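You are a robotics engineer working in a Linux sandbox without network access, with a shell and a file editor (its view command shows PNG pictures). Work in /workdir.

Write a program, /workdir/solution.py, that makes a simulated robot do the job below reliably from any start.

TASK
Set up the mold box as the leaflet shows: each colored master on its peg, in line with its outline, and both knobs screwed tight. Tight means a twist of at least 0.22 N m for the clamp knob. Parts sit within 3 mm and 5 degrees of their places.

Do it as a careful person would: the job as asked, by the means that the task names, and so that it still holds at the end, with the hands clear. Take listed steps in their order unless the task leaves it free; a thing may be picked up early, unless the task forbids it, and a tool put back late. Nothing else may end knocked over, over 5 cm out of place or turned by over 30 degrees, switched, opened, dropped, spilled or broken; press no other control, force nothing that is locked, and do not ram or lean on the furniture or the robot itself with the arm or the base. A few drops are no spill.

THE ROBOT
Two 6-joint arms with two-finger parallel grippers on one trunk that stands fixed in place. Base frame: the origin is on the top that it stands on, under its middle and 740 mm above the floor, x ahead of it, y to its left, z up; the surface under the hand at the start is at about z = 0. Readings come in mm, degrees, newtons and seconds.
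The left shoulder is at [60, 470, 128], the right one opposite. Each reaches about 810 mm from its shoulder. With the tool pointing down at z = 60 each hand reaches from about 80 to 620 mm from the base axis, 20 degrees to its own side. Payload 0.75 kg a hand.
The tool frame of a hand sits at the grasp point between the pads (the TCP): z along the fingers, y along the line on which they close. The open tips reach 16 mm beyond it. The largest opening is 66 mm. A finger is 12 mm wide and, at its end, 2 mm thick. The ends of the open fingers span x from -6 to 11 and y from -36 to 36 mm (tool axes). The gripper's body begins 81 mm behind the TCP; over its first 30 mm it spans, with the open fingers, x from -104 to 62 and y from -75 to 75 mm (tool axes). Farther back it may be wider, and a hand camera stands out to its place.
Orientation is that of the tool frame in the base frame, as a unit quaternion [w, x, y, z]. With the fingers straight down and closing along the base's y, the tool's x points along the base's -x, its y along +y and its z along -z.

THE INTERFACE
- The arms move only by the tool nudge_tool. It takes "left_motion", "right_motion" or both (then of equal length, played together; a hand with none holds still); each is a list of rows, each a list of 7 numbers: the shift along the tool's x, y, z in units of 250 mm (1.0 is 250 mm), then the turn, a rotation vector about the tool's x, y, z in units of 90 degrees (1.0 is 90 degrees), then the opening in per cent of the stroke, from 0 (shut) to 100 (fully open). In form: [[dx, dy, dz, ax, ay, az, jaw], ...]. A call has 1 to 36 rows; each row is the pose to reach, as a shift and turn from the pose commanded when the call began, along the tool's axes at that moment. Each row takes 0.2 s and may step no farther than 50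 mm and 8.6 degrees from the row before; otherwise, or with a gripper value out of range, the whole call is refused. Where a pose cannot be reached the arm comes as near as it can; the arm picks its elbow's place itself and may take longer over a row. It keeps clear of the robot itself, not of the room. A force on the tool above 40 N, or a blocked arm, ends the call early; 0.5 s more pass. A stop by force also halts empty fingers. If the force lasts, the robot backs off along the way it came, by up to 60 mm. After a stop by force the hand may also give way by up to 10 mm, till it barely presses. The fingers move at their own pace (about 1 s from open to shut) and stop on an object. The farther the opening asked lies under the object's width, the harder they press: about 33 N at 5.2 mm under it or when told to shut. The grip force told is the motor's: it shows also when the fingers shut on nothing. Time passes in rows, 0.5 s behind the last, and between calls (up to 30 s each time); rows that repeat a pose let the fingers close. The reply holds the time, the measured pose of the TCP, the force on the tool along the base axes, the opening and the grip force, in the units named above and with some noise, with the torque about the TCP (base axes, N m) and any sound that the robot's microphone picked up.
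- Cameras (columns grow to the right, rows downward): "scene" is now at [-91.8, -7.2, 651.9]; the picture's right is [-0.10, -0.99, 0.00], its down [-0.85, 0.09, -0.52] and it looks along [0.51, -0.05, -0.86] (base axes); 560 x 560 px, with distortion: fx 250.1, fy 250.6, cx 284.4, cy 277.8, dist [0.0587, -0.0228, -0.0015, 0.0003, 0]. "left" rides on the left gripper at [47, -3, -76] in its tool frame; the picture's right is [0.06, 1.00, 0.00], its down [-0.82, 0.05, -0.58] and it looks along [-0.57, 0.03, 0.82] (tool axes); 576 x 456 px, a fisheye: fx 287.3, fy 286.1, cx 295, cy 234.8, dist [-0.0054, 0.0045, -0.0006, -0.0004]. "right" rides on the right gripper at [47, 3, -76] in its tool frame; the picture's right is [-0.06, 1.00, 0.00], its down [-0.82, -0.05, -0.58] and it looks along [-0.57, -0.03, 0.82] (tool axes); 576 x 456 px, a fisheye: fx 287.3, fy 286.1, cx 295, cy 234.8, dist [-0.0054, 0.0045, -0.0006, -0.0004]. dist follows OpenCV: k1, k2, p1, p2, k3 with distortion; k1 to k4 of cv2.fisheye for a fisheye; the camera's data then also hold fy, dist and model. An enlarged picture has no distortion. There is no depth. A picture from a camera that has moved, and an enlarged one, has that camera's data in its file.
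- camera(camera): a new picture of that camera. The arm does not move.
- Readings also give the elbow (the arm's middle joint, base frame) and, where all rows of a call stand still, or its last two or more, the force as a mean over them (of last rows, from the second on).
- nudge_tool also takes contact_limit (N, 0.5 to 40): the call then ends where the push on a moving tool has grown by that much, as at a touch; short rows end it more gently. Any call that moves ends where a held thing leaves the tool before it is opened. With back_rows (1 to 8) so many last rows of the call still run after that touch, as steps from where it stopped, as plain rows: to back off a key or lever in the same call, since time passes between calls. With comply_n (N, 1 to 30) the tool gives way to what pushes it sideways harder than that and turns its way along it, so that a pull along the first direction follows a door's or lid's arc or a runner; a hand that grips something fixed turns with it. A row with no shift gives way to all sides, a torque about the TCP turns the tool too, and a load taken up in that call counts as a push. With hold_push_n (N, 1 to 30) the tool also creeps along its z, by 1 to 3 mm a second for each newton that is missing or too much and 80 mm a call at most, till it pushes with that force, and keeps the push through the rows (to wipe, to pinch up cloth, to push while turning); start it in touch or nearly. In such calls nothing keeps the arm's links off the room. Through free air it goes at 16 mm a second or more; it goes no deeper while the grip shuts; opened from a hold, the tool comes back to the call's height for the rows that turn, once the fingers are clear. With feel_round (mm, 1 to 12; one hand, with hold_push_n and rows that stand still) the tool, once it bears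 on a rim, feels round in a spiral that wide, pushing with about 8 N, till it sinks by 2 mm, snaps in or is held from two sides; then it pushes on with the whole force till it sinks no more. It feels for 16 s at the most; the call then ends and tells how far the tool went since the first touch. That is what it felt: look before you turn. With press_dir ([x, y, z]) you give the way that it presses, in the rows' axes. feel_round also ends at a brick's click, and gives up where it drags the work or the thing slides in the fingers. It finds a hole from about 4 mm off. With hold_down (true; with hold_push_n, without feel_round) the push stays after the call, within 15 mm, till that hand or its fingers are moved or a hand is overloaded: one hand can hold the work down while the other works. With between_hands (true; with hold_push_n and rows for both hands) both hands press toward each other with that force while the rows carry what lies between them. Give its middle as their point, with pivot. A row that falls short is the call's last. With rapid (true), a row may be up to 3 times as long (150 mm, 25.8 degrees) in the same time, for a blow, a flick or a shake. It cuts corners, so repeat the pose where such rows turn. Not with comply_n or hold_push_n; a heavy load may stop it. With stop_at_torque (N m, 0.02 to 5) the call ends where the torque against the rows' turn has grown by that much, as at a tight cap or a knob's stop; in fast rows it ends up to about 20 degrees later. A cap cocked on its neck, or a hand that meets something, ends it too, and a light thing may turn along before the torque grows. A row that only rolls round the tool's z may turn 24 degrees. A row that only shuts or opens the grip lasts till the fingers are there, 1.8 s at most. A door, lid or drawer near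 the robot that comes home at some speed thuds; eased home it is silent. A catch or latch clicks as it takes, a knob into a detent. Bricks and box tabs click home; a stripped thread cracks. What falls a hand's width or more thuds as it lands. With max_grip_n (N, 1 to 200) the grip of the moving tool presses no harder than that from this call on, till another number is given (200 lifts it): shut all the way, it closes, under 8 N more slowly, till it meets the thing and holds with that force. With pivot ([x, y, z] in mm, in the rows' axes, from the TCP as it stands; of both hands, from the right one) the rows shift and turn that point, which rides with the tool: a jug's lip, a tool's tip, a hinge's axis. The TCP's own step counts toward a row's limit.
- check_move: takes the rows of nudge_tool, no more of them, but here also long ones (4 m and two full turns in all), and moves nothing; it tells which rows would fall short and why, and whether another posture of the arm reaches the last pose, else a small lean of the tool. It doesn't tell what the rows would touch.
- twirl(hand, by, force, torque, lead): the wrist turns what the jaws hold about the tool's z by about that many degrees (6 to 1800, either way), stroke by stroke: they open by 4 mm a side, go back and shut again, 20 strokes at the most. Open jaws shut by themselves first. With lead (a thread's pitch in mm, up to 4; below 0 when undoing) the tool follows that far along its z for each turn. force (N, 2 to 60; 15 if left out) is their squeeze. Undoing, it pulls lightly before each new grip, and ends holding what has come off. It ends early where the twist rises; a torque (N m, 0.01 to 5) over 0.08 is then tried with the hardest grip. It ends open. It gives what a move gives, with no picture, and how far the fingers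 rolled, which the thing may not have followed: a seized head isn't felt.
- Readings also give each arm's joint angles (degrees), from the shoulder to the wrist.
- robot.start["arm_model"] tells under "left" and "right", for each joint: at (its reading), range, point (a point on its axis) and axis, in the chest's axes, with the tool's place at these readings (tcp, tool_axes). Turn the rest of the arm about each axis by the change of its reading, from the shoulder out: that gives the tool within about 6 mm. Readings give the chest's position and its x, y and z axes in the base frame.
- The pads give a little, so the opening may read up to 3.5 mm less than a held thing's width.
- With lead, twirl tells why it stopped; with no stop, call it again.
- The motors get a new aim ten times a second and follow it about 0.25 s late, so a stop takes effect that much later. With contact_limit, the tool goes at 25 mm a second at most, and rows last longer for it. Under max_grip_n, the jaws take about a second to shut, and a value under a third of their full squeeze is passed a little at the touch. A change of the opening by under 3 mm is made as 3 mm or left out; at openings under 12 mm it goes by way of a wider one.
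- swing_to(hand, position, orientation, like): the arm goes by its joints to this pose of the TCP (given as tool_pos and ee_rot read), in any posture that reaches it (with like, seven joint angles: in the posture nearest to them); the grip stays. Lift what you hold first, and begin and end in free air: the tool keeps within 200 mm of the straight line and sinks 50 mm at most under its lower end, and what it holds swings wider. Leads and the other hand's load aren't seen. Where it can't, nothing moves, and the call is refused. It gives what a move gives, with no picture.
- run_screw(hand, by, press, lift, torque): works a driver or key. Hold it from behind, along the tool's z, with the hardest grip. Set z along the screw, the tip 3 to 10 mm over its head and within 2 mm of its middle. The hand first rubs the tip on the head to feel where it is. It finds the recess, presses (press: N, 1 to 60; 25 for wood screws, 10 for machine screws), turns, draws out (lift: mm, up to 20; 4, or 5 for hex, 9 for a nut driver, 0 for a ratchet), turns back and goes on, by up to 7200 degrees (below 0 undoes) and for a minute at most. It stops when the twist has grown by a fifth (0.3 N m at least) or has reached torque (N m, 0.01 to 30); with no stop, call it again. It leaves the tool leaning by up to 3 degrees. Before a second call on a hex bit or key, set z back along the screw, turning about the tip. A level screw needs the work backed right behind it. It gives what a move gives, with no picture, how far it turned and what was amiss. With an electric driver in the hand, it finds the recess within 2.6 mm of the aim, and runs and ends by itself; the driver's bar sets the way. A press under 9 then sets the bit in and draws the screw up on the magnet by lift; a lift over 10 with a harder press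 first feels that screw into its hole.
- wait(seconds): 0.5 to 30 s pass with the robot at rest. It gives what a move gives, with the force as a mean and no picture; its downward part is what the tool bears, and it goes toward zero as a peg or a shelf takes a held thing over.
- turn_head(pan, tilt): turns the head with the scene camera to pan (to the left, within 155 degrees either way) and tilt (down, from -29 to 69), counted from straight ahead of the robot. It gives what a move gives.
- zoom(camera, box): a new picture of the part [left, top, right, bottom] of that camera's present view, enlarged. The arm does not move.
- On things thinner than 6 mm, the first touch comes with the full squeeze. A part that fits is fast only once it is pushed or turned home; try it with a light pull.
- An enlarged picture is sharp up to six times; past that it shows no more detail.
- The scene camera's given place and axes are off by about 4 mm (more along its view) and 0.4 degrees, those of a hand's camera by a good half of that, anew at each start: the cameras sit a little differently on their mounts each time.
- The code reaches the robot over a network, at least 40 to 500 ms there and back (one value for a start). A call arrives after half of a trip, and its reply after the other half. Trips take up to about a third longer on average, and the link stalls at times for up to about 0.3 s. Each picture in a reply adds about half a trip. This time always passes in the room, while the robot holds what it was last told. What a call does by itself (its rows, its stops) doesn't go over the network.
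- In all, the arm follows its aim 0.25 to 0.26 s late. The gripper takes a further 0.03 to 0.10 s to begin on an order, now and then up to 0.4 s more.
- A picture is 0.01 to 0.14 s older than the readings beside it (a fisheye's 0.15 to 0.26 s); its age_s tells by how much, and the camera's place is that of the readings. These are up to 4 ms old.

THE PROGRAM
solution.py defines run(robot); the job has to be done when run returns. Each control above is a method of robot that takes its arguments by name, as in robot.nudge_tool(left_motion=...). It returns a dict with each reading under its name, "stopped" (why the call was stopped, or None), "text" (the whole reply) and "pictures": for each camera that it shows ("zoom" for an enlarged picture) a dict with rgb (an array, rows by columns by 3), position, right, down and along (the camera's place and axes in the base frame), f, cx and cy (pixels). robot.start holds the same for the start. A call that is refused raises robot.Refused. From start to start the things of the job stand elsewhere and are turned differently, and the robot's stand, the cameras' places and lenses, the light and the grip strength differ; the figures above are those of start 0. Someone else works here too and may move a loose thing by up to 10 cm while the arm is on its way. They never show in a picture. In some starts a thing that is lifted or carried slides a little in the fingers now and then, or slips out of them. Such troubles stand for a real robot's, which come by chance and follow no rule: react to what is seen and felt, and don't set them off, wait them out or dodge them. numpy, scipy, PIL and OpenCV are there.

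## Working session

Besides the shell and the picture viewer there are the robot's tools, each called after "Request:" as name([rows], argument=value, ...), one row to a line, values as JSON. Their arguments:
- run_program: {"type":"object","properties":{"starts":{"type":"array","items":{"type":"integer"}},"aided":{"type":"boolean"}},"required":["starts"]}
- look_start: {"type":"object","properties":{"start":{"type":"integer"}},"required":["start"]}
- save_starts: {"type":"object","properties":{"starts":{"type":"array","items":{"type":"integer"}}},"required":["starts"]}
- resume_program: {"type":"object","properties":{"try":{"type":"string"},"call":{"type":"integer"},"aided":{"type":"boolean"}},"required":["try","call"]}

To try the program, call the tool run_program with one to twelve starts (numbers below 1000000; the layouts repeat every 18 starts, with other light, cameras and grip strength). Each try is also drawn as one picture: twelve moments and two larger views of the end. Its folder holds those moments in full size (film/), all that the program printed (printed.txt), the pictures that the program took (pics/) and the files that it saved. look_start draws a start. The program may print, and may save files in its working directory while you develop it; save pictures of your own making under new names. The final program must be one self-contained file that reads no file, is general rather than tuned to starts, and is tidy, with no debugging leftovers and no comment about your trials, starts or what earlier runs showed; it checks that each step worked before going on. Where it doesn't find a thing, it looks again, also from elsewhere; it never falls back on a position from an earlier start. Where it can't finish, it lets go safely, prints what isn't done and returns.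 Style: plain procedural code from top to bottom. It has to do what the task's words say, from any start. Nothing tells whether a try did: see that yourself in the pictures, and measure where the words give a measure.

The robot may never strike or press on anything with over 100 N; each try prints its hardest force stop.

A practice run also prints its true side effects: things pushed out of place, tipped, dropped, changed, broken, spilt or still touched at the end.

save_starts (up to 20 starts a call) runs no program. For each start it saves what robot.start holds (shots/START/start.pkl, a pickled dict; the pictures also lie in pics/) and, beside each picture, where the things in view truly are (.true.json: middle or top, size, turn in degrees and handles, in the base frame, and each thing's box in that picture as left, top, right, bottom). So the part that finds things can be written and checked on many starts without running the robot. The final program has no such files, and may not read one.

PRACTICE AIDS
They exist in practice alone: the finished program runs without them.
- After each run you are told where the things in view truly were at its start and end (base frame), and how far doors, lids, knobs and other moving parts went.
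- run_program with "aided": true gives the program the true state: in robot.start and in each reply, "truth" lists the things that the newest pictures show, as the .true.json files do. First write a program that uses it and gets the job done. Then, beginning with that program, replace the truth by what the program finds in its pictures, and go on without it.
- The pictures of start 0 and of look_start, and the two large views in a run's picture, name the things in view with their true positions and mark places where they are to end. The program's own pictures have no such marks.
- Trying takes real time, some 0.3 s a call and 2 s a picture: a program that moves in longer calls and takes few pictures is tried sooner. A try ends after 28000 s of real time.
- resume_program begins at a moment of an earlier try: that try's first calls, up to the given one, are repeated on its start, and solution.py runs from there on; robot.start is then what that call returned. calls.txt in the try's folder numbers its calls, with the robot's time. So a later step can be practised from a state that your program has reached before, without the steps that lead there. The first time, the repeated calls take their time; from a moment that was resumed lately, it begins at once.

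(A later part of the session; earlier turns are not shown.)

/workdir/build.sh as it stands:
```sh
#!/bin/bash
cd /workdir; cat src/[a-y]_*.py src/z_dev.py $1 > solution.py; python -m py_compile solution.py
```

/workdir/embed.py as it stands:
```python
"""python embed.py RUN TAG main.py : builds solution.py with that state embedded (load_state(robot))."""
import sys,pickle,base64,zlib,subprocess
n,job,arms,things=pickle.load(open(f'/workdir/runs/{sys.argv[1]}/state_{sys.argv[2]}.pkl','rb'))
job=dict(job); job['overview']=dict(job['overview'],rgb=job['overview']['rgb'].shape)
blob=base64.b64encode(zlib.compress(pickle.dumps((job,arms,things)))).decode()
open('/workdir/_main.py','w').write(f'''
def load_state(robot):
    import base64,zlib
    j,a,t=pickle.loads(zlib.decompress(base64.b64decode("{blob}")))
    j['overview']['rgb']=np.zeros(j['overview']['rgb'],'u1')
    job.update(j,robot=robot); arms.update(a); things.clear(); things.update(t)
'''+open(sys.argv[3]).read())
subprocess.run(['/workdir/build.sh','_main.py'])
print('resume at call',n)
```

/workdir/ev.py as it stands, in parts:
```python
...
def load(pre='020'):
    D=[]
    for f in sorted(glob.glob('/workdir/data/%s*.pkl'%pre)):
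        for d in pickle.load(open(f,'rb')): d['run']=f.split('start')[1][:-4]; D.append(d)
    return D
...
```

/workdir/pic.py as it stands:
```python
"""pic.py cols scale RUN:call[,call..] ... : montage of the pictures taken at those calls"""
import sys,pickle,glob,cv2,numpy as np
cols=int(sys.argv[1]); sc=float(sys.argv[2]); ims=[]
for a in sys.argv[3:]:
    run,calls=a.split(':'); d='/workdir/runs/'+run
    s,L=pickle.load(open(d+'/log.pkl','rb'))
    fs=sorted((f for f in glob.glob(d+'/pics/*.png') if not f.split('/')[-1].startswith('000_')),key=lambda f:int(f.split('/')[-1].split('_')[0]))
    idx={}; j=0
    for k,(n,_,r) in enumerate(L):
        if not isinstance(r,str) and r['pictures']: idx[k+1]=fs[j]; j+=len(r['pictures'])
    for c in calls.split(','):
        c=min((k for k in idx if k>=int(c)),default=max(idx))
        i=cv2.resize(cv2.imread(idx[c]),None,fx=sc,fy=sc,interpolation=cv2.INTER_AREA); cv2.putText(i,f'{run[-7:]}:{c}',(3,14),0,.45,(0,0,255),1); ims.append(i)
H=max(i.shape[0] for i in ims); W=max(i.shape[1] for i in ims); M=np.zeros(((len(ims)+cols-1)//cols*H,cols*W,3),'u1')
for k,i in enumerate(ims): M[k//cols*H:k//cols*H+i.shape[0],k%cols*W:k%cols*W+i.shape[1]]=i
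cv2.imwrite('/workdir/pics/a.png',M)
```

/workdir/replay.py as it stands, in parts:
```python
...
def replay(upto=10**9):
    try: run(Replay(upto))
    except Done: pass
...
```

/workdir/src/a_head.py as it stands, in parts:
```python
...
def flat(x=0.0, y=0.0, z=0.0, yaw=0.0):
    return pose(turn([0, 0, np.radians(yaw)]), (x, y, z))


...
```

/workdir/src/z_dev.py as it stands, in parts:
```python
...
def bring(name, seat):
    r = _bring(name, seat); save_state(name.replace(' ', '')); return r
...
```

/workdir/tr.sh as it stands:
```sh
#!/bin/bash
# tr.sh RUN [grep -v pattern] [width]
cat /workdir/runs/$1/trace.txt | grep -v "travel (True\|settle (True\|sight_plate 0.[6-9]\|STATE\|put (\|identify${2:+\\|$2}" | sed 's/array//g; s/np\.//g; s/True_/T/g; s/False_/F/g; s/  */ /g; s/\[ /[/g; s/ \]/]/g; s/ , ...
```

View /workdir/pics/a.png

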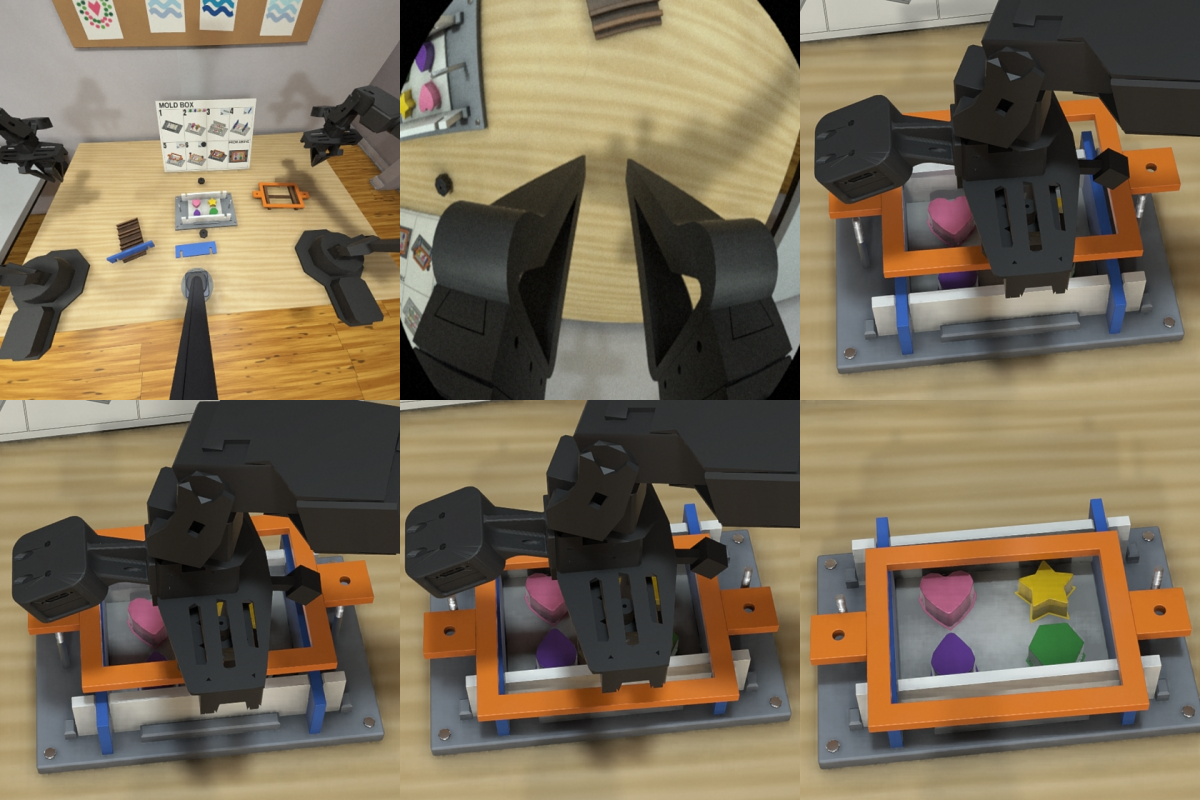

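```bash
cd /workdir; for s in 33 34 35 41; do echo == $s; grep "release tighten\|tighten \|STOP" runs/021_start$s/trace.txt | sed 's/release tighten//; s/, /,/g; s/  */ /g' | cut -c1-130 | tail -9; done; for s in 33 34 35 36 37 38 39 41; do echo -n "$s: "; grep "check_seat ('\(hex\|dro\|sta\|hea\)" runs/021_start$s/trace.txt | sed 's/.*array(\[\(.*\)\])).*/\1/' | awk -F, '{printf "%s ", $6}'; grep "fit#.*check_seat" runs/021_start$s/trace.txt | head -5 | awk '{printf " %s", $4}'; echo -n " | "; tail -8 runs/021_start$s/trace.txt | grep identify | sed 's/.*identify//; s/array//; s/  */ /g' | tail -1; done
```

```text
== 33
[452] left [-0.6 0.2 -0.5] -103 32.5 [0,2,0,-2,-3,0,0,-2,5,2,0,9,16,17]
[454] tighten 0.16 of 0.14 (30.1s)
[481] right [ 0.1 0.3 -0.1] -139 32.8 [3,8,5,2,10,6,6,3,6,6,-4,3,2,6]
[499] right [-0. 1.3 -0. ] 45 32.8 [3,2,6,6,6,9,15,18,15,27,35,40,45,48]
[501] tighten 0.45 of 0.42 
[521] left [12.6 -0.9 1.1] 48 30.2 [0,0,37,33,15,37,28,30,35,31,16,42]
[523] tighten 0.31 of 0.42 
[541] right [-6.4 4.1 1. ] 91 32.5 [0,0,36,31,25,26,34,30,28,34]
[543] tighten 0.30 of 0.42 
== 34
[553] left [11.9 1.5 -0.5] 72 30.4 [0,0,39,27,49,36,26,39,18,37,21]
[555] tighten 0.21 of 0.42 
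[572] STOP nudge_tool stopped in row 5 (right hand): the held thing left the tool; the commanded pose is now the measured one cloc
[572] right [-19.6 15.1 3.1] 74 0.0 [0,0,38,27,43,25,3,-24]
[581] right [-3.9 0.7 2.7] 112 32.3 [0,0,38,27,43,25,3,-24,43,17,56]
[583] tighten 0.43 of 0.42 
[603] left [13.2 3.8 -1.3] 80 29.4 [0,0,44,23,41,42,24,35,13,7]
[611] left [0.1 0.6 0.3] 126 32.3 [0,0,44,23,41,42,24,35,13,7,43,29]
[613] tighten 0.29 of 0.42 
== 35
[440] left [ 1.8 -0.5 -0.2] 60 32.9 [-4,6,4,0,0,1,1,0,1,4,4,15,13,24]
[442] tighten 0.15 of 0.14 
[468] right [-1.1 0.3 -1.4] -153 32.7 [-2,2,-3,5,0,0,2,9,8,6,3,0,3,8]
[490] right [-1.4 -1.4 1. ] 18 32.4 [10,10,6,10,15,25,26,35,24,27,36,24,13,28]
[492] tighten 0.24 of 0.42 
[511] left [12.5 3.1 0.2] 77 30.5 [0,0,25,32,27,27,43,21,26,14,28]
[513] tighten 0.26 of 0.42 
[535] right [-1.8 2.2 2.1] 53 32.7 [0,0,19,32,24,12,30,28,14,35,27,14,29,29]
[537] tighten 0.29 of 0.42 
== 41
[527] tighten 0.22 of 0.42 
[545] right [-8.3 10.5 0.7] 74 29.8 [0,0,8,28,18,33,19,26,16]
[561] right [-2.3 -0.1 -0.2] 114 32.5 [0,0,8,28,18,33,19,26,16,30,27,21,23,28]
[563] tighten 0.23 of 0.42 
[585] left [1.4 0.8 1.5] 53 32.5 [0,0,21,19,26,17,36,30,20,31,28,23,37]
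[587] tighten 0.29 of 0.42 
[608] right [-7.2 12.9 1.2] 64 29.1 [0,0,23,13,33,22,15,31,18,26,13,7]
[624] right [-3.8 0.8 -0.4] 109 32.5 [23,13,33,22,15,31,18,26,13,7,23,15,28,27]
[626] tighten 0.27 of 0.42 
33:  -0.1   0.9   0.5  -0.8  0.87 0.96 0.84 0.90 0.82 |  ('0.62', 23, ([246. , 78.9, 17.8, 139. ])) 
34:  0.1   0.1   0.3   8.8   0.2  1.00 0.93 0.89 0.96 0.84 |  ('0.99', 81, ([256.5, -87.9, 26.4, -89.8])) 
35:   0.1   0.7  -0.2  -0.1  1.00 0.92 0.94 0.92 0.88 |  ('0.68', 21, ([209.7, 33.2, 17.9, 120.4])) 
36:  -0.1   1.5   0.4  -1.2  1.00 0.94 0.93 0.96 0.85 |  ('0.67', 20, ([205.2, 31.6, 17.9, 126.2])) 
37:  -0.3   0.7   0.5   0.2  1.00 0.92 0.96 0.90 0.90 |  ('0.99', 73, ([305.1, -82.5, 26.6, -89.9])) 
38:  0.6  -0.9  -0.4   0.1  1.00 0.90 0.91 0.90 0.83 |  ('1.00', 66, ([297.3, 21.9, 26.8, -90. ])) 
39:  -0.1   1.4   0.4   3.5  1.00 0.94 0.96 0.90 0.91 |  ('1.00', 54, ([309.7, -20.6, 17.8, -86.9])) 
41:  -0.1   1.3  -0.1  -0.6  1.00 0.94 0.94 0.91 0.81 |  ('1.00', 67, ([302.6, -26.6, 26.7, -89.7])) 
```

```bash
cd /workdir; cat > main4.py <<'EOF'
def dev_main(robot):
    load_state(robot)
    plate = things["plate"]["at"]
    seats = {"long wall 2": plate @ flat(0, 54.5, 10), "long wall 1": plate @ flat(0, -54.5, 10),
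             "short wall 2": plate @ flat(74.5, 0, 10, 90), "short wall 1": plate @ flat(-74.5, 0, 10, 90), "frame": plate @ flat(0, 0, 55)}
    def stop(*a): raise SystemExit
    global look_again
    look_again = stop
    name = next(n for n in seats if not things[n]['seated'])
    try: bring(name, seats[name])
    except SystemExit: pass
EOF
python embed.py 021_start32 shortwall1 main4.py; python embed.py 021_start42 longwall1 main4.py
```

```text
resume at call 225
resume at call 185
```

Request:
resume_program(try="021_start42", call=185)

```text
start 42: the program ran to its end; ended at 573 s after 25 calls; force stops 0; side effects: none; picture: runs/022_start42/film.png
truly, at the start (base frame, mm): heart master middle [547.0, -447.0, 9.0], turned 59.0 degrees; star master middle [359.0, 117.0, 9.0], turned -35.0 degrees; drop master middle [141.0, -211.0, 9.0], turned 68.0 degrees; hexagon master middle [447.0, -244.0, 9.0], turned 147.0 degrees; long wall middle [169.0, 235.0, 29.0], turned -72.0 degrees; short wall middle [129.0, 222.0, 29.0], turned -72.0 degrees; long wall middle [249.0, 262.0, 29.0], turned -72.0 degrees; short wall middle [209.0, 249.0, 29.0], turned -72.0 degrees; clamp frame middle [331.0, -387.0, 18.0], turned -96.0 degrees; clamp knob middle [443.0, -47.0, 10.0], turned 118.0 degrees; clamp knob middle [179.0, -36.0, 10.0], turned -58.0 degrees; wall rack middle [189.0, 242.0, 9.0], turned -72.0 degrees; frame rest middle [331.0, -387.0, 7.0], turned -96.0 degrees; leaflet middle [609.0, -85.0, 133.0], turned -92.0 degrees
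truly, at the end (base frame, mm): heart master middle [308.0, -16.0, 27.0], turned -90.0 degrees; star master middle [308.0, -82.0, 27.0], turned -18.0 degrees; drop master middle [261.0, -16.0, 27.0], turned -90.0 degrees; hexagon master middle [260.0, -84.0, 27.0], turned 150.0 degrees; long wall middle [231.0, -50.0, 35.0], turned -90.0 degrees; short wall middle [126.0, 221.0, 29.0], turned -71.0 degrees; long wall middle [340.0, -50.0, 35.0], turned -90.0 degrees; short wall middle [103.0, -16.0, 23.0], turned -90.0 degrees; clamp frame middle [331.0, -387.0, 18.0], turned -96.0 degrees; clamp knob middle [443.0, -47.0, 10.0], turned 118.0 degrees; clamp knob middle [179.0, -36.0, 10.0], turned -58.0 degrees; wall rack middle [186.0, 242.0, 9.0], turned -71.0 degrees
```

```bash
cd /workdir; grep -v "identify" runs/022_start42/trace.txt | sed 's/array//g; s/np\.//g; s/  */ /g' | cut -c1-140 | tail -22; sed -n 186,230p runs/021_start42/calls.txt | tr '\n' ';' | sed 's/nudge_tool/n/g; s/ s / /g'; python - <<'EOF'
import cv2,numpy as np,glob
fs=sorted(glob.glob('/workdir/runs/021_start42/pics/*.png'),key=lambda f:int(f.split('/')[-1].split('_')[0]))
print([f.split('/')[-1] for f in fs[-32:-14]])
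EOF
```

```text
[1] travel (True, 'left', ([300., 400., 240.]), ([-1.6, 1.8, -0.7])) 
[3] fit#0 review_table 0.78 35 [ 0. -0.1 -0.1 0. 0. 0.5]
[4] fit#1 review_table 0.77 30 [ 0.4 -0. -0.4 0. 0. -0.2]
[4] review_table ('', None) 
[4] relay_way ('left', 2.5, 'lean', 0, 'toolyaw', -90, 18, ([100., 30., 0., -90.])) 
[5] travel (True, 'left', ([200.9, 271.2, 116.7]), ([-2.5, 3. , -5.6])) 
[6] fit#2 sight_thing 1.00 98 [-2.7 -0.5 -0.1 -0.1 -0. 0.2]
[7] settle (True, ([-0.4, 0.4, -1.8, 0.4, 0.4, 0.3]), ([ 0.2, 0.9, -1.3, -0.7, 1.2, -1.3])) 
[10] pick ('short wall 2', True, ('left', 2.5, 'lean', 0, 'toolyaw', -90, 18, ([100., 30., 0., -90.])), 7.3) 
[11] travel (True, 'left', ([100. , 49.4, 61.7]), ([-0.7, 2.9, -6.1])) 
[12] fit#3 sight_load 0.92 44 [ 0.6 -0.1 0.5 -0.2 0. -0.3]
[13] settle (True, ([ 0.7, -1.2, 1.1, -0.1, -0.1, -0.3]), ([ 0.4, 0.6, 0.3, -0.3, 0.4, 0.4])) 
[16] set_down ('', True) 
[17] travel (True, 'left', ([300., 400., 240.]), ([ 0.7, 0.1, -1.7])) 
[18] travel (True, 'right', ([100.6, 6.9, 112. ]), ([-1.5, -0.3, -8.1])) 
[19] fit#4 sight_thing 1.00 97 [-1.4 0.5 0.2 0.4 0.1 0.1]
[20] settle (True, ([ 0.1, -0.6, -0.2, 0.1, 0.2, -0.3]), ([ 0.3, 2.7, -1.4, -0.9, -1.6, -0. ])) 
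[23] pick ('short wall 2', True, ('right', 1.6, 'lean', 14, 'toolyaw', 0, 18, ([ 281. , -120.8, 12. , -0.3])), 6.9) 
[24] STOP nudge_tool stopped in row 5 (right hand): the held thing left the tool; the commanded pose is now the measured one clock: 570.4 le
[24] travel (False, 'right', ([ 260.2, -120.7, 112.7]), ([ 145.7, -115.3, -18.1])) 
[24] put ('', False) 
[25] unload ('', None) 
186 509.4 n;187 509.6 camera;188 509.8 zoom;189 510.1 zoom;190 515.2 n;191 515.4 camera;192 520.4 n;193 523.9 n;194 525.5 n;195 528.2 n;196 532.6 n;197 532.7 camera;198 537.4 n;199 540.2 n;200 542.5 n;201 545.2 n;202 550.0 n;203 554.9 n;204 555.1 camera;205 560.2 n;206 563.4 n;207 565.0 n;208 567.7 n;209 569.9 n;210 571.9 n;211 576.2 n;212 577.1 swing_to;213 577.4 zoom;214 607.5 camera;215 608.0 zoom;216 609.2 zoom;217 613.1 n;218 613.2 camera;219 618.4 n;220 618.6 camera;221 625.0 n;222 625.1 camera;223 625.3 zoom;224 625.6 zoom;225 626.4 zoom;226 627.0 camera;227 627.5 zoom;228 631.3 n;229 631.5 camera;230 636.6 n;['208_left.png', '209_zoom.png', '220_left.png', '221_zoom.png', '224_scene.png', '225_zoom.png', '226_zoom.png', '228_left.png', '234_left.png', '242_right.png', '252_zoom.png', '253_scene.png', '254_zoom.png', '255_zoom.png', '257_left.png', '259_left.png', '261_scene.png', '262_zoom.png']
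```

```bash
cd /workdir; python embed.py 021_start32 shortwall1 main4.py
```

```text
resume at call 225
```

Request:
resume_program(try="021_start32", call=225)

```text
start 32: the program ran to its end; ended at 759 s after 28 calls; force stops 0; side effects: none; picture: runs/023_start32/film.png
truly, at the start (base frame, mm): heart master middle [479.0, -307.0, 9.0], turned -138.0 degrees; star master middle [557.0, -430.0, 9.0], turned 118.0 degrees; drop master middle [160.0, -144.0, 9.0], turned -167.0 degrees; hexagon master middle [423.0, -223.0, 9.0], turned -76.0 degrees; long wall middle [210.0, 268.0, 29.0], turned -108.0 degrees; short wall middle [170.0, 281.0, 29.0], turned -108.0 degrees; long wall middle [290.0, 243.0, 29.0], turned -108.0 degrees; short wall middle [250.0, 255.0, 29.0], turned -108.0 degrees; clamp frame middle [278.0, -330.0, 18.0], turned -69.0 degrees; clamp knob middle [151.0, 138.0, 10.0], turned 11.0 degrees; clamp knob middle [404.0, 323.0, 10.0], turned 140.0 degrees; wall rack middle [230.0, 262.0, 9.0], turned -108.0 degrees; frame rest middle [278.0, -330.0, 7.0], turned -69.0 degrees; leaflet middle [628.0, -15.0, 133.0], turned -88.0 degrees
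truly, at the end (base frame, mm): heart master middle [308.0, -16.0, 27.0], turned -90.0 degrees; star master middle [306.0, -85.0, 27.0], turned 126.0 degrees; drop master middle [261.0, -16.0, 27.0], turned -90.0 degrees; hexagon master middle [260.0, -84.0, 27.0], turned 30.0 degrees; long wall middle [231.0, -50.0, 35.0], turned -90.0 degrees; short wall middle [284.0, 25.0, 35.0], turned 0.0 degrees; long wall middle [339.0, -50.0, 35.0], turned -90.0 degrees; short wall middle [286.0, -124.0, 35.0], turned -180.0 degrees; clamp frame middle [258.0, -38.0, 61.0], turned -90.0 degrees; clamp knob middle [151.0, 138.0, 10.0], turned 11.0 degrees; clamp knob middle [404.0, 323.0, 10.0], turned 140.0 degrees; wall rack middle [220.0, 267.0, 9.0], turned -108.0 degrees; frame rest middle [278.0, -330.0, 7.0], turned -69.0 degrees; leaflet middle [628.0, -15.0, 133.0], turned -88.0 degrees
```

```bash
cd /workdir; grep -v "identify" runs/023_start32/trace.txt | sed 's/array//g; s/np\.//g; s/  */ /g' | cut -c1-130 | tail -42
```

```text
[1] travel (True, 'left', ([300., 400., 240.]), ([-1.9, 3.2, -0.1])) 
[2] travel (True, 'right', ([ 227.7, -353.2, 112. ]), ([-2.6, -1.1, -3.1])) 
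[3] fit#0 sight_thing 0.66 153 [ 6.2 -1.3 -4.4 -0.5 -0.1 -0.5]
[4] settle (True, ([-1.2, -0.5, -1.6, -0.3, 0.4, -0.1]), ([ 0.5, 0.9, -1.8, 0.2, -0.1, -1.7])) 
[7] pick ('frame', True, ('right', 1.4, 'lean', 0, 'toolyaw', 90, 18, ([289.1, -47.1, 57. , 90.1])), 13.3) 
[8] travel (True, 'right', ([231.7, -54.7, 109.8]), ([-2.4, -0. , -5.7])) 
[9] fit#1 sight_plate 0.57 54 [-0.6 0.7 -0.9 0. 0. -0.1]
[10] fit#2 sight_load 0.56 324 [-1.4 -1.2 1. -0.2 -0.1 -0.1]
[13] settle (True, ([ 0.3, -0.2, 0.7, 0. , -0.2, -0. ]), ([ 0.1, 3.4, -1. , -0.5, -1.4, -0.7])) 
[14] fit#3 sight_plate 0.50 51 [-0.3 0.3 -0.8 0. 0. -0.1]
[15] fit#4 sight_load 0.60 374 [ 0. -0.8 0.2 -0. 0.3 -0.1]
[19] settle (True, ([-0.2, 0.6, -2.4, 0.1, 0.2, 0.1]), ([-0.1, 2.7, -0.8, -0. , 0.3, -0. ])) 
[20] push 10 [ 1. 0.6 22.4 0.3 -0.3 0. ] F [-1.4 -4.3 0.6] w 13.3
[21] push 10 [ 0.9 2.4 16.6 0.9 -0.4 0. ] F [-1.4 -2.2 2.6] w 13.6
[22] push 8 [ 1.3 2.3 9. 0.9 -0.4 0. ] F [-1.5 0. 1.4] w 14.3
[23] push 9 [ 1. 2.8 2.1 0.8 -0.3 0. ] F [0.2 2.8 3.4] w 15.0
[24] push 6 [ 0.8 3.4 2.2 1.2 -0.4 0.2] F [-3.2 -3.6 2.5] w 15.0
[24] press_home (True, ([ 0.8, 3.4, 2.2, 1.2, -0.4, 0.2])) 
[26] put ('', True) 
[27] fit#5 sight_plate 0.25 20 [ 0.2 -0.4 -0.4 -0. -0. 0. ]
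[28] fit#6 check_seat 0.04 26 [-1.7 4.9 0.7 -0.4 0.4 -7.1]
[28] check_seat ('frame', False, ([-1.7, 4.9, 0.7, -0.4, 0.4, -7.1])) 
```

```bash
cd /workdir; ls runs/023_start32/pics | head -20 | tr '\n' ' '; python replay.py 023_start32 "replay(20); show([3,4],3,None,1)"; ./tr.sh 021_start36 "sight_load 0.[0-2]" | awk -F'[][]' '$2>=238 && $2<=262' | grep "push\|sight\|seat"
```

```text
270_zoom.json 270_zoom.png 274_right.json 274_right.png 280_right.json 280_right.png 281_zoom.json 281_zoom.png 286_right.json 286_right.png 287_zoom.json 287_zoom.png 299_right.json 299_right.png 300_zoom.json 300_zoom.png [239] fit#119 check_seat 0.80 131 [0.7 -0.1 0.2 -0.1 0. 0.]
[239] check_seat ('short wall 1', True, ([0.7, -0.1, 0.2, -0.1, 0., 0.])) 
[242] fit#120 sight_thing 0.64 166 [-4. 3.7 -2.3 -0.3 -1.9 -0.8]
[248] fit#121 sight_plate 0.28 30 [0.3 1.4 0.1 -0. 0. 0.1]
[253] push 12 [0.1 1.8 13.7 0.1 -0. -0.2] F [4.8 7.7 -1.4] w 11.6
[254] push 13 [1. 2.6 5.9 1. -0.2 0.] F [-1. -3.1 1.7] w 11.6
[255] push 9 [1.5 2.7 3.1 1.4 -0.5 0.] F [2.8 4.2 5.8] w 11.4
[256] push 5 [1.8 3.2 2.3 1.2 -0.5 0.] F [0.8 1. 5.5] w 11.2
[259] fit#133 sight_plate 0.58 65 [-0.3 1.3 0.4 -0. 0. 0.1]
[260] fit#134 check_seat 0.42 306 [1.6 0.5 7.8 3.7 -0.1 -1.1]
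[260] check_seat ('frame', False, ([1.6, 0.5, 7.8, 3.7, -0.1, -1.1])) 
[262] find_near_seat ('frame', True) Traceback (most recent call last):
  File "/workdir/replay.py", line 50, in <module>
    exec(rest[0] if rest else 'replay(); print("\\n".join(TRACE))')
    ~~~~^^^^^^^^^^^^^^^^^^^^^^^^^^^^^^^^^^^^^^^^^^^^^^^^^^^^^^^^^^^
  File "<string>", line 1, in <module>
  File "/workdir/replay.py", line 41, in show
    n,caller,views,body,T,others,share,guess=FITS[k]
                                             ~~~~^^^
IndexError: list index out of range
```

View /workdir/pics/a.png

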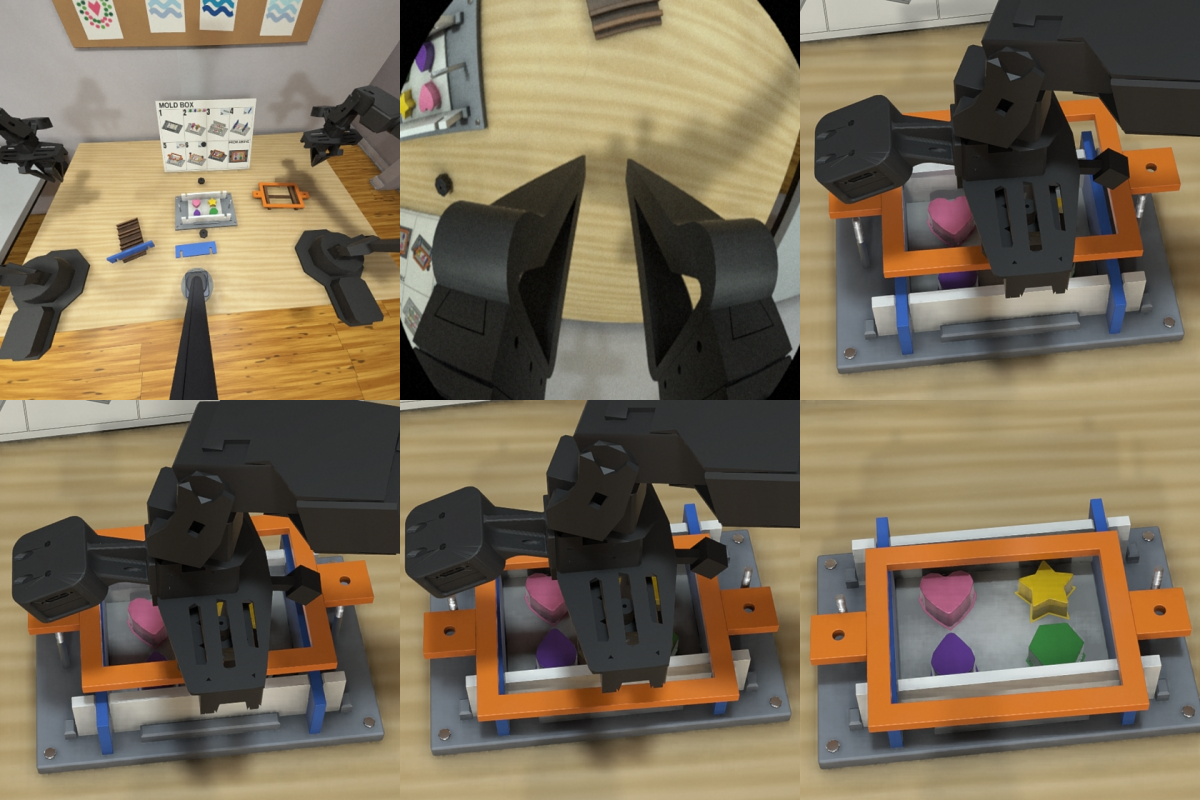

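```bash
cd /workdir; python - <<'EOF'
s=open('/workdir/replay.py').read()
s=s.replace("; s.f=0\n","; s.f=0 if 'arm_model' in s.start and glob.glob(run_dir+'/pics/000_*') else len(s.start['pictures'])\n")
open('/workdir/replay.py','w').write(s)
EOF
python replay.py 023_start32 "replay(20); show([3,4],3,None,1)"
```

```text
(no output)
```

View /workdir/pics/a.png

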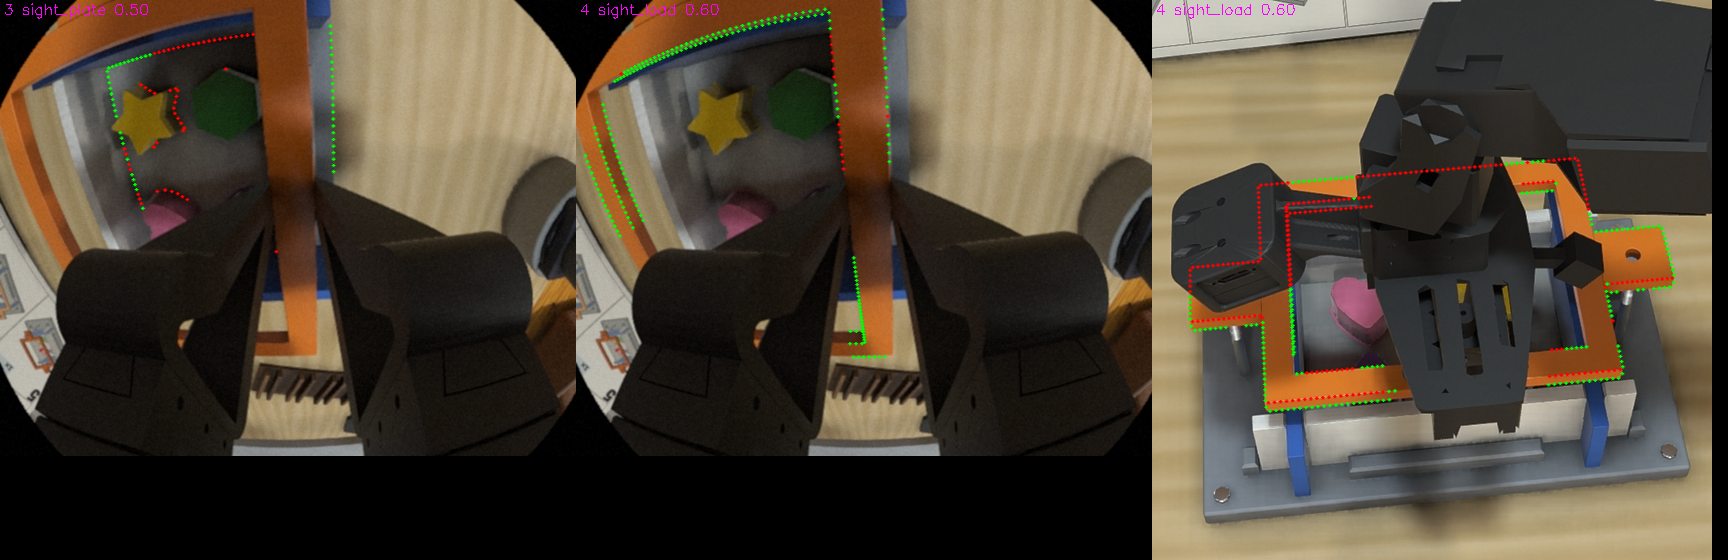

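```bash
cd /workdir; cat > t32.py <<'EOF'
import glob,re,sys,numpy as np
rows={}
for d in sorted(glob.glob('/workdir/runs/'+sys.argv[1]+'*')):
    try: L=open(d+'/trace.txt').read().split('\n')
    except: continue
    cur=None; seq=[]
    for l in L:
        m=re.search(r"pick \('([a-z ]*?)( \d)?', \S*True\S*, \('(\w)",l)
        if m: cur=(m.group(1),m.group(3)); seq=[]
        m=re.search(r'push (\d+) \[([^\]]*)\]',l)
        if m: v=[float(x) for x in m.group(2).split()]; seq.append((int(m.group(1)),v))
        if 'press_home' in l:
            rows.setdefault(cur,[]).append((d[-2:],seq)); seq=[]
for k in sorted(rows):
    f=np.array([s[0][1][:3] for _,s in rows[k] if s]); print(k,len(f),'first push mean',f.mean(0).round(1),'sd',f.std(0).round(1),'sweeps',sum(any(n>30 for n,_ in s[:-1]) for _,s in rows[k]))
for k in sorted(rows):
    if k[0] in sys.argv[2:]:
        for r,s in rows[k]: print(k[1],r,' '.join('%s(%.0f %.0f %.0f)'%('S'*(n>30),*v[:3]) for n,v in s))
EOF
python t32.py 021 frame "long wall"
```

```text
('drop', 'r') 8 first push mean [-0.2  0.9  4.4] sd [0.9 0.8 1.9] sweeps 0
('frame', 'l') 1 first push mean [ 0.2  0.1 14.2] sd [0. 0. 0.] sweeps 0
('frame', 'r') 8 first push mean [-0.   0.8 15.1] sd [0.7 0.8 1.9] sweeps 0
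('heart', 'r') 9 first push mean [0.1 1.  6. ] sd [1.  0.6 0.9] sweeps 1
('hexagon', 'l') 1 first push mean [-1.2  0.   4.1] sd [0. 0. 0.] sweeps 0
('hexagon', 'r') 7 first push mean [0.1 0.5 3.8] sd [0.4 1.2 1.8] sweeps 0
('knob', 'l') 10 first push mean [-0.4  0.4  2.8] sd [0.7 0.7 2.2] sweeps 2
('knob', 'r') 8 first push mean [-0.1  0.8  3.1] sd [1.1 0.7 2.1] sweeps 2
('long wall', 'l') 18 first push mean [ 0.4 -0.4  6.6] sd [0.8 0.7 1.7] sweeps 4
('short wall', 'l') 13 first push mean [-0.3 -0.2 38.4] sd [0.6 0.8 1.8] sweeps 2
('short wall', 'r') 3 first push mean [-0.6 -0.4 38.6] sd [0.7 0.8 0.4] sweeps 0
('star', 'l') 1 first push mean [-0.4 -2.3  6.2] sd [0. 0. 0.] sweeps 0
('star', 'r') 7 first push mean [0.2 0.6 3.4] sd [0.8 1.1 2.8] sweeps 1
l 36 (0 0 14) (1 -0 2) (1 -0 2)
r 33 (1 1 19) (0 1 9) (0 1 1) (1 2 2)
r 34 (1 0 14) (1 1 2) (1 1 2)
r 35 (-0 1 15) (-1 1 4) (-0 2 3)
r 36 (0 2 14) (1 3 6) (2 3 3) (2 3 2)
r 37 (-1 2 12) (-0 0 2) (-0 2 2)
r 38 (-1 1 16) (-1 0 2) (-1 1 2)
r 39 (-0 0 16) (-0 0 2) (-0 2 1)
r 41 (1 -1 16) (0 -1 3) (0 -1 1)
l 33 (0 -0 6) (1 -1 0) (1 -1 0)
l 33 (-0 -1 6) (0 -1 1) (-0 -1 1)
l 34 (1 -1 8) (0 -3 4) (0 -4 4) S(1 -1 4) S(0 -0 -0) (1 -1 -0)
l 34 (0 0 6) (0 -1 1) (0 -1 2)
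l 35 (1 0 4) (1 -1 -0) (2 -1 -0)
l 35 (-0 -0 7) (0 -1 0) (0 -1 1)
l 36 (0 0 7) (2 1 3) (2 1 3) S(1 1 2)
l 36 (0 -0 8) (1 0 4) (1 0 4) S(1 1 4) S(1 1 1) (1 -0 0)
l 37 (-1 -1 6) (1 -2 0) (1 -2 0)
l 37 (0 1 10) (0 -1 1) (0 -2 1)
l 38 (1 -0 7) (2 -1 7) S(1 -0 7) S(1 0 6) S(1 -0 6)
l 38 (-0 -2 9) (1 -2 4) (1 -2 4) S(0 -1 3) S(1 -1 3) S(1 -1 3)
l 38 (-0 -1 6) (2 -1 0) (2 -1 0)
l 38 (1 -1 4) (1 -2 2) (1 -2 2)
l 39 (2 -2 9) (1 -2 4) (1 -1 3) S(1 -0 1)
l 39 (1 -0 6) (1 -1 -0) (1 -1 -0)
l 41 (1 0 4) (1 0 -0) (1 0 -0)
l 41 (-0 -1 5) (0 -3 1) (0 -3 1)
```

```bash
cd /workdir; cat > t33.py <<'EOF'
import pickle,numpy as np,sys
for run,a,b,h in (('021_start41',529,545,'right'),('021_start41',592,608,'right'),('021_start35',496,511,'left'),('021_start33',505,521,'left')):
    s,L=pickle.load(open(f'/workdir/runs/{run}/log.pkl','rb')); p0=None; out=[]
    for n,k,r in L[a:b]:
        if isinstance(r,str) or n!='nudge_tool' or h+'_motion' not in k or k[h+'_motion'][-1][6]>0: continue
        p=np.array(r[h+'_tool_pos']); p0=p if p0 is None else p0; j=r[h+'_joint angles'][-1]
        out.append('%.0f°:%.0f/%.0fmm/%.0fN/%.1f'%(j,100*r[h+'_wrist_torque'][2],np.linalg.norm((p-p0)[:2]),np.linalg.norm(r[h+'_force'][:2]),r[h+'_width'])); g=r[h+'_grip_force']
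    print(run[-2:],'grip',g,' '.join(out))
EOF
python t33.py; for s in 33 34 35 36 37 38 39 41; do python - <<EOF
import pickle
n,job,arms,things=pickle.load(open('/workdir/runs/021_start$s/state_knob1.pkl','rb'))
s,L=pickle.load(open('/workdir/runs/021_start$s/log.pkl','rb'))
import numpy as np
print($s,[max(r[h+'_grip_force'] for n,k,r in L if not isinstance(r,str) and h+'_grip_force' in r) for h in ('left','right')],{h:round(a.get('idle',0),2) for h,a in arms.items()},end='; ')
EOF
done
```

```text
41 grip 24.0 -155°:1/0mm/1N/32.5 -135°:20/1mm/2N/32.9 -114°:40/4mm/2N/32.5 -106°:30/6mm/4N/32.5 -99°:45/7mm/3N/32.5 -91°:31/10mm/2N/31.9 -84°:38/12mm/4N/31.3 -76°:28/15mm/5N/29.8
41 grip 24.6 -155°:1/0mm/1N/32.5 -136°:35/2mm/3N/32.9 -128°:25/2mm/1N/32.5 -120°:45/3mm/1N/32.5 -113°:34/5mm/2N/32.5 -104°:27/6mm/5N/32.5 -97°:43/7mm/1N/32.5 -89°:30/9mm/3N/32.5 -82°:38/12mm/4N/31.9 -74°:25/14mm/4N/30.7 -66°:19/17mm/7N/29.1
35 grip 22.8 150°:3/0mm/3N/32.7 131°:38/2mm/2N/32.4 124°:45/2mm/1N/32.4 116°:40/3mm/1N/32.7 109°:41/4mm/1N/32.4 102°:57/5mm/3N/32.7 95°:34/8mm/3N/32.7 88°:39/10mm/3N/32.1 80°:27/12mm/4N/31.6 74°:42/14mm/4N/30.5
33 grip 28.1 155°:-1/0mm/1N/32.5 134°:48/1mm/1N/32.5 125°:44/1mm/1N/33.0 116°:26/2mm/1N/32.8 107°:48/3mm/2N/32.5 97°:39/6mm/4N/32.5 88°:41/5mm/5N/32.5 79°:46/8mm/2N/32.5 70°:42/10mm/2N/32.2 61°:27/13mm/4N/31.5 52°:53/15mm/12N/30.2
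33 [28.9, 28.9] {'left': 0, 'right': np.float64(0.08)}; 34 [33.9, 33.7] {'left': 0, 'right': np.float64(0.12)}; 35 [23.7, 23.9] {'left': 0, 'right': np.float64(0.11)}; 36 [33.8, 33.8] {'left': 0, 'right': np.float64(0.13)}; 37 [22.6, 22.7] {'left': 0, 'right': np.float64(0.12)}; 38 [26.8, 26.8] {'left': 0, 'right': 0}; 39 [22.0, 21.8] {'left': 0, 'right': np.float64(0.12)}; 41 [24.9, 24.9] {'left': 0, 'right': np.float64(0.12)}; 
```

```bash
cd /workdir; python - <<'EOF'
import glob,pickle
for r in ('020_start23','020_start28'):
    s,L=pickle.load(open(f'runs/{r}/log.pkl','rb')); print([(k+1,n) for k,(n,_,_) in enumerate(L) if 138<k<160 and n in('camera','zoom')])
EOF
python pic.py 3 0.9 020_start23:144,145,148 020_start28:143,144,148
```

```text
[(142, 'zoom'), (143, 'camera'), (144, 'zoom'), (145, 'zoom'), (147, 'camera'), (149, 'camera'), (152, 'camera'), (154, 'zoom'), (155, 'camera'), (156, 'zoom'), (157, 'zoom'), (159, 'camera')]
[(141, 'zoom'), (142, 'camera'), (143, 'zoom'), (144, 'zoom'), (145, 'zoom'), (147, 'camera'), (149, 'camera'), (151, 'camera'), (157, 'camera'), (158, 'zoom')]
```

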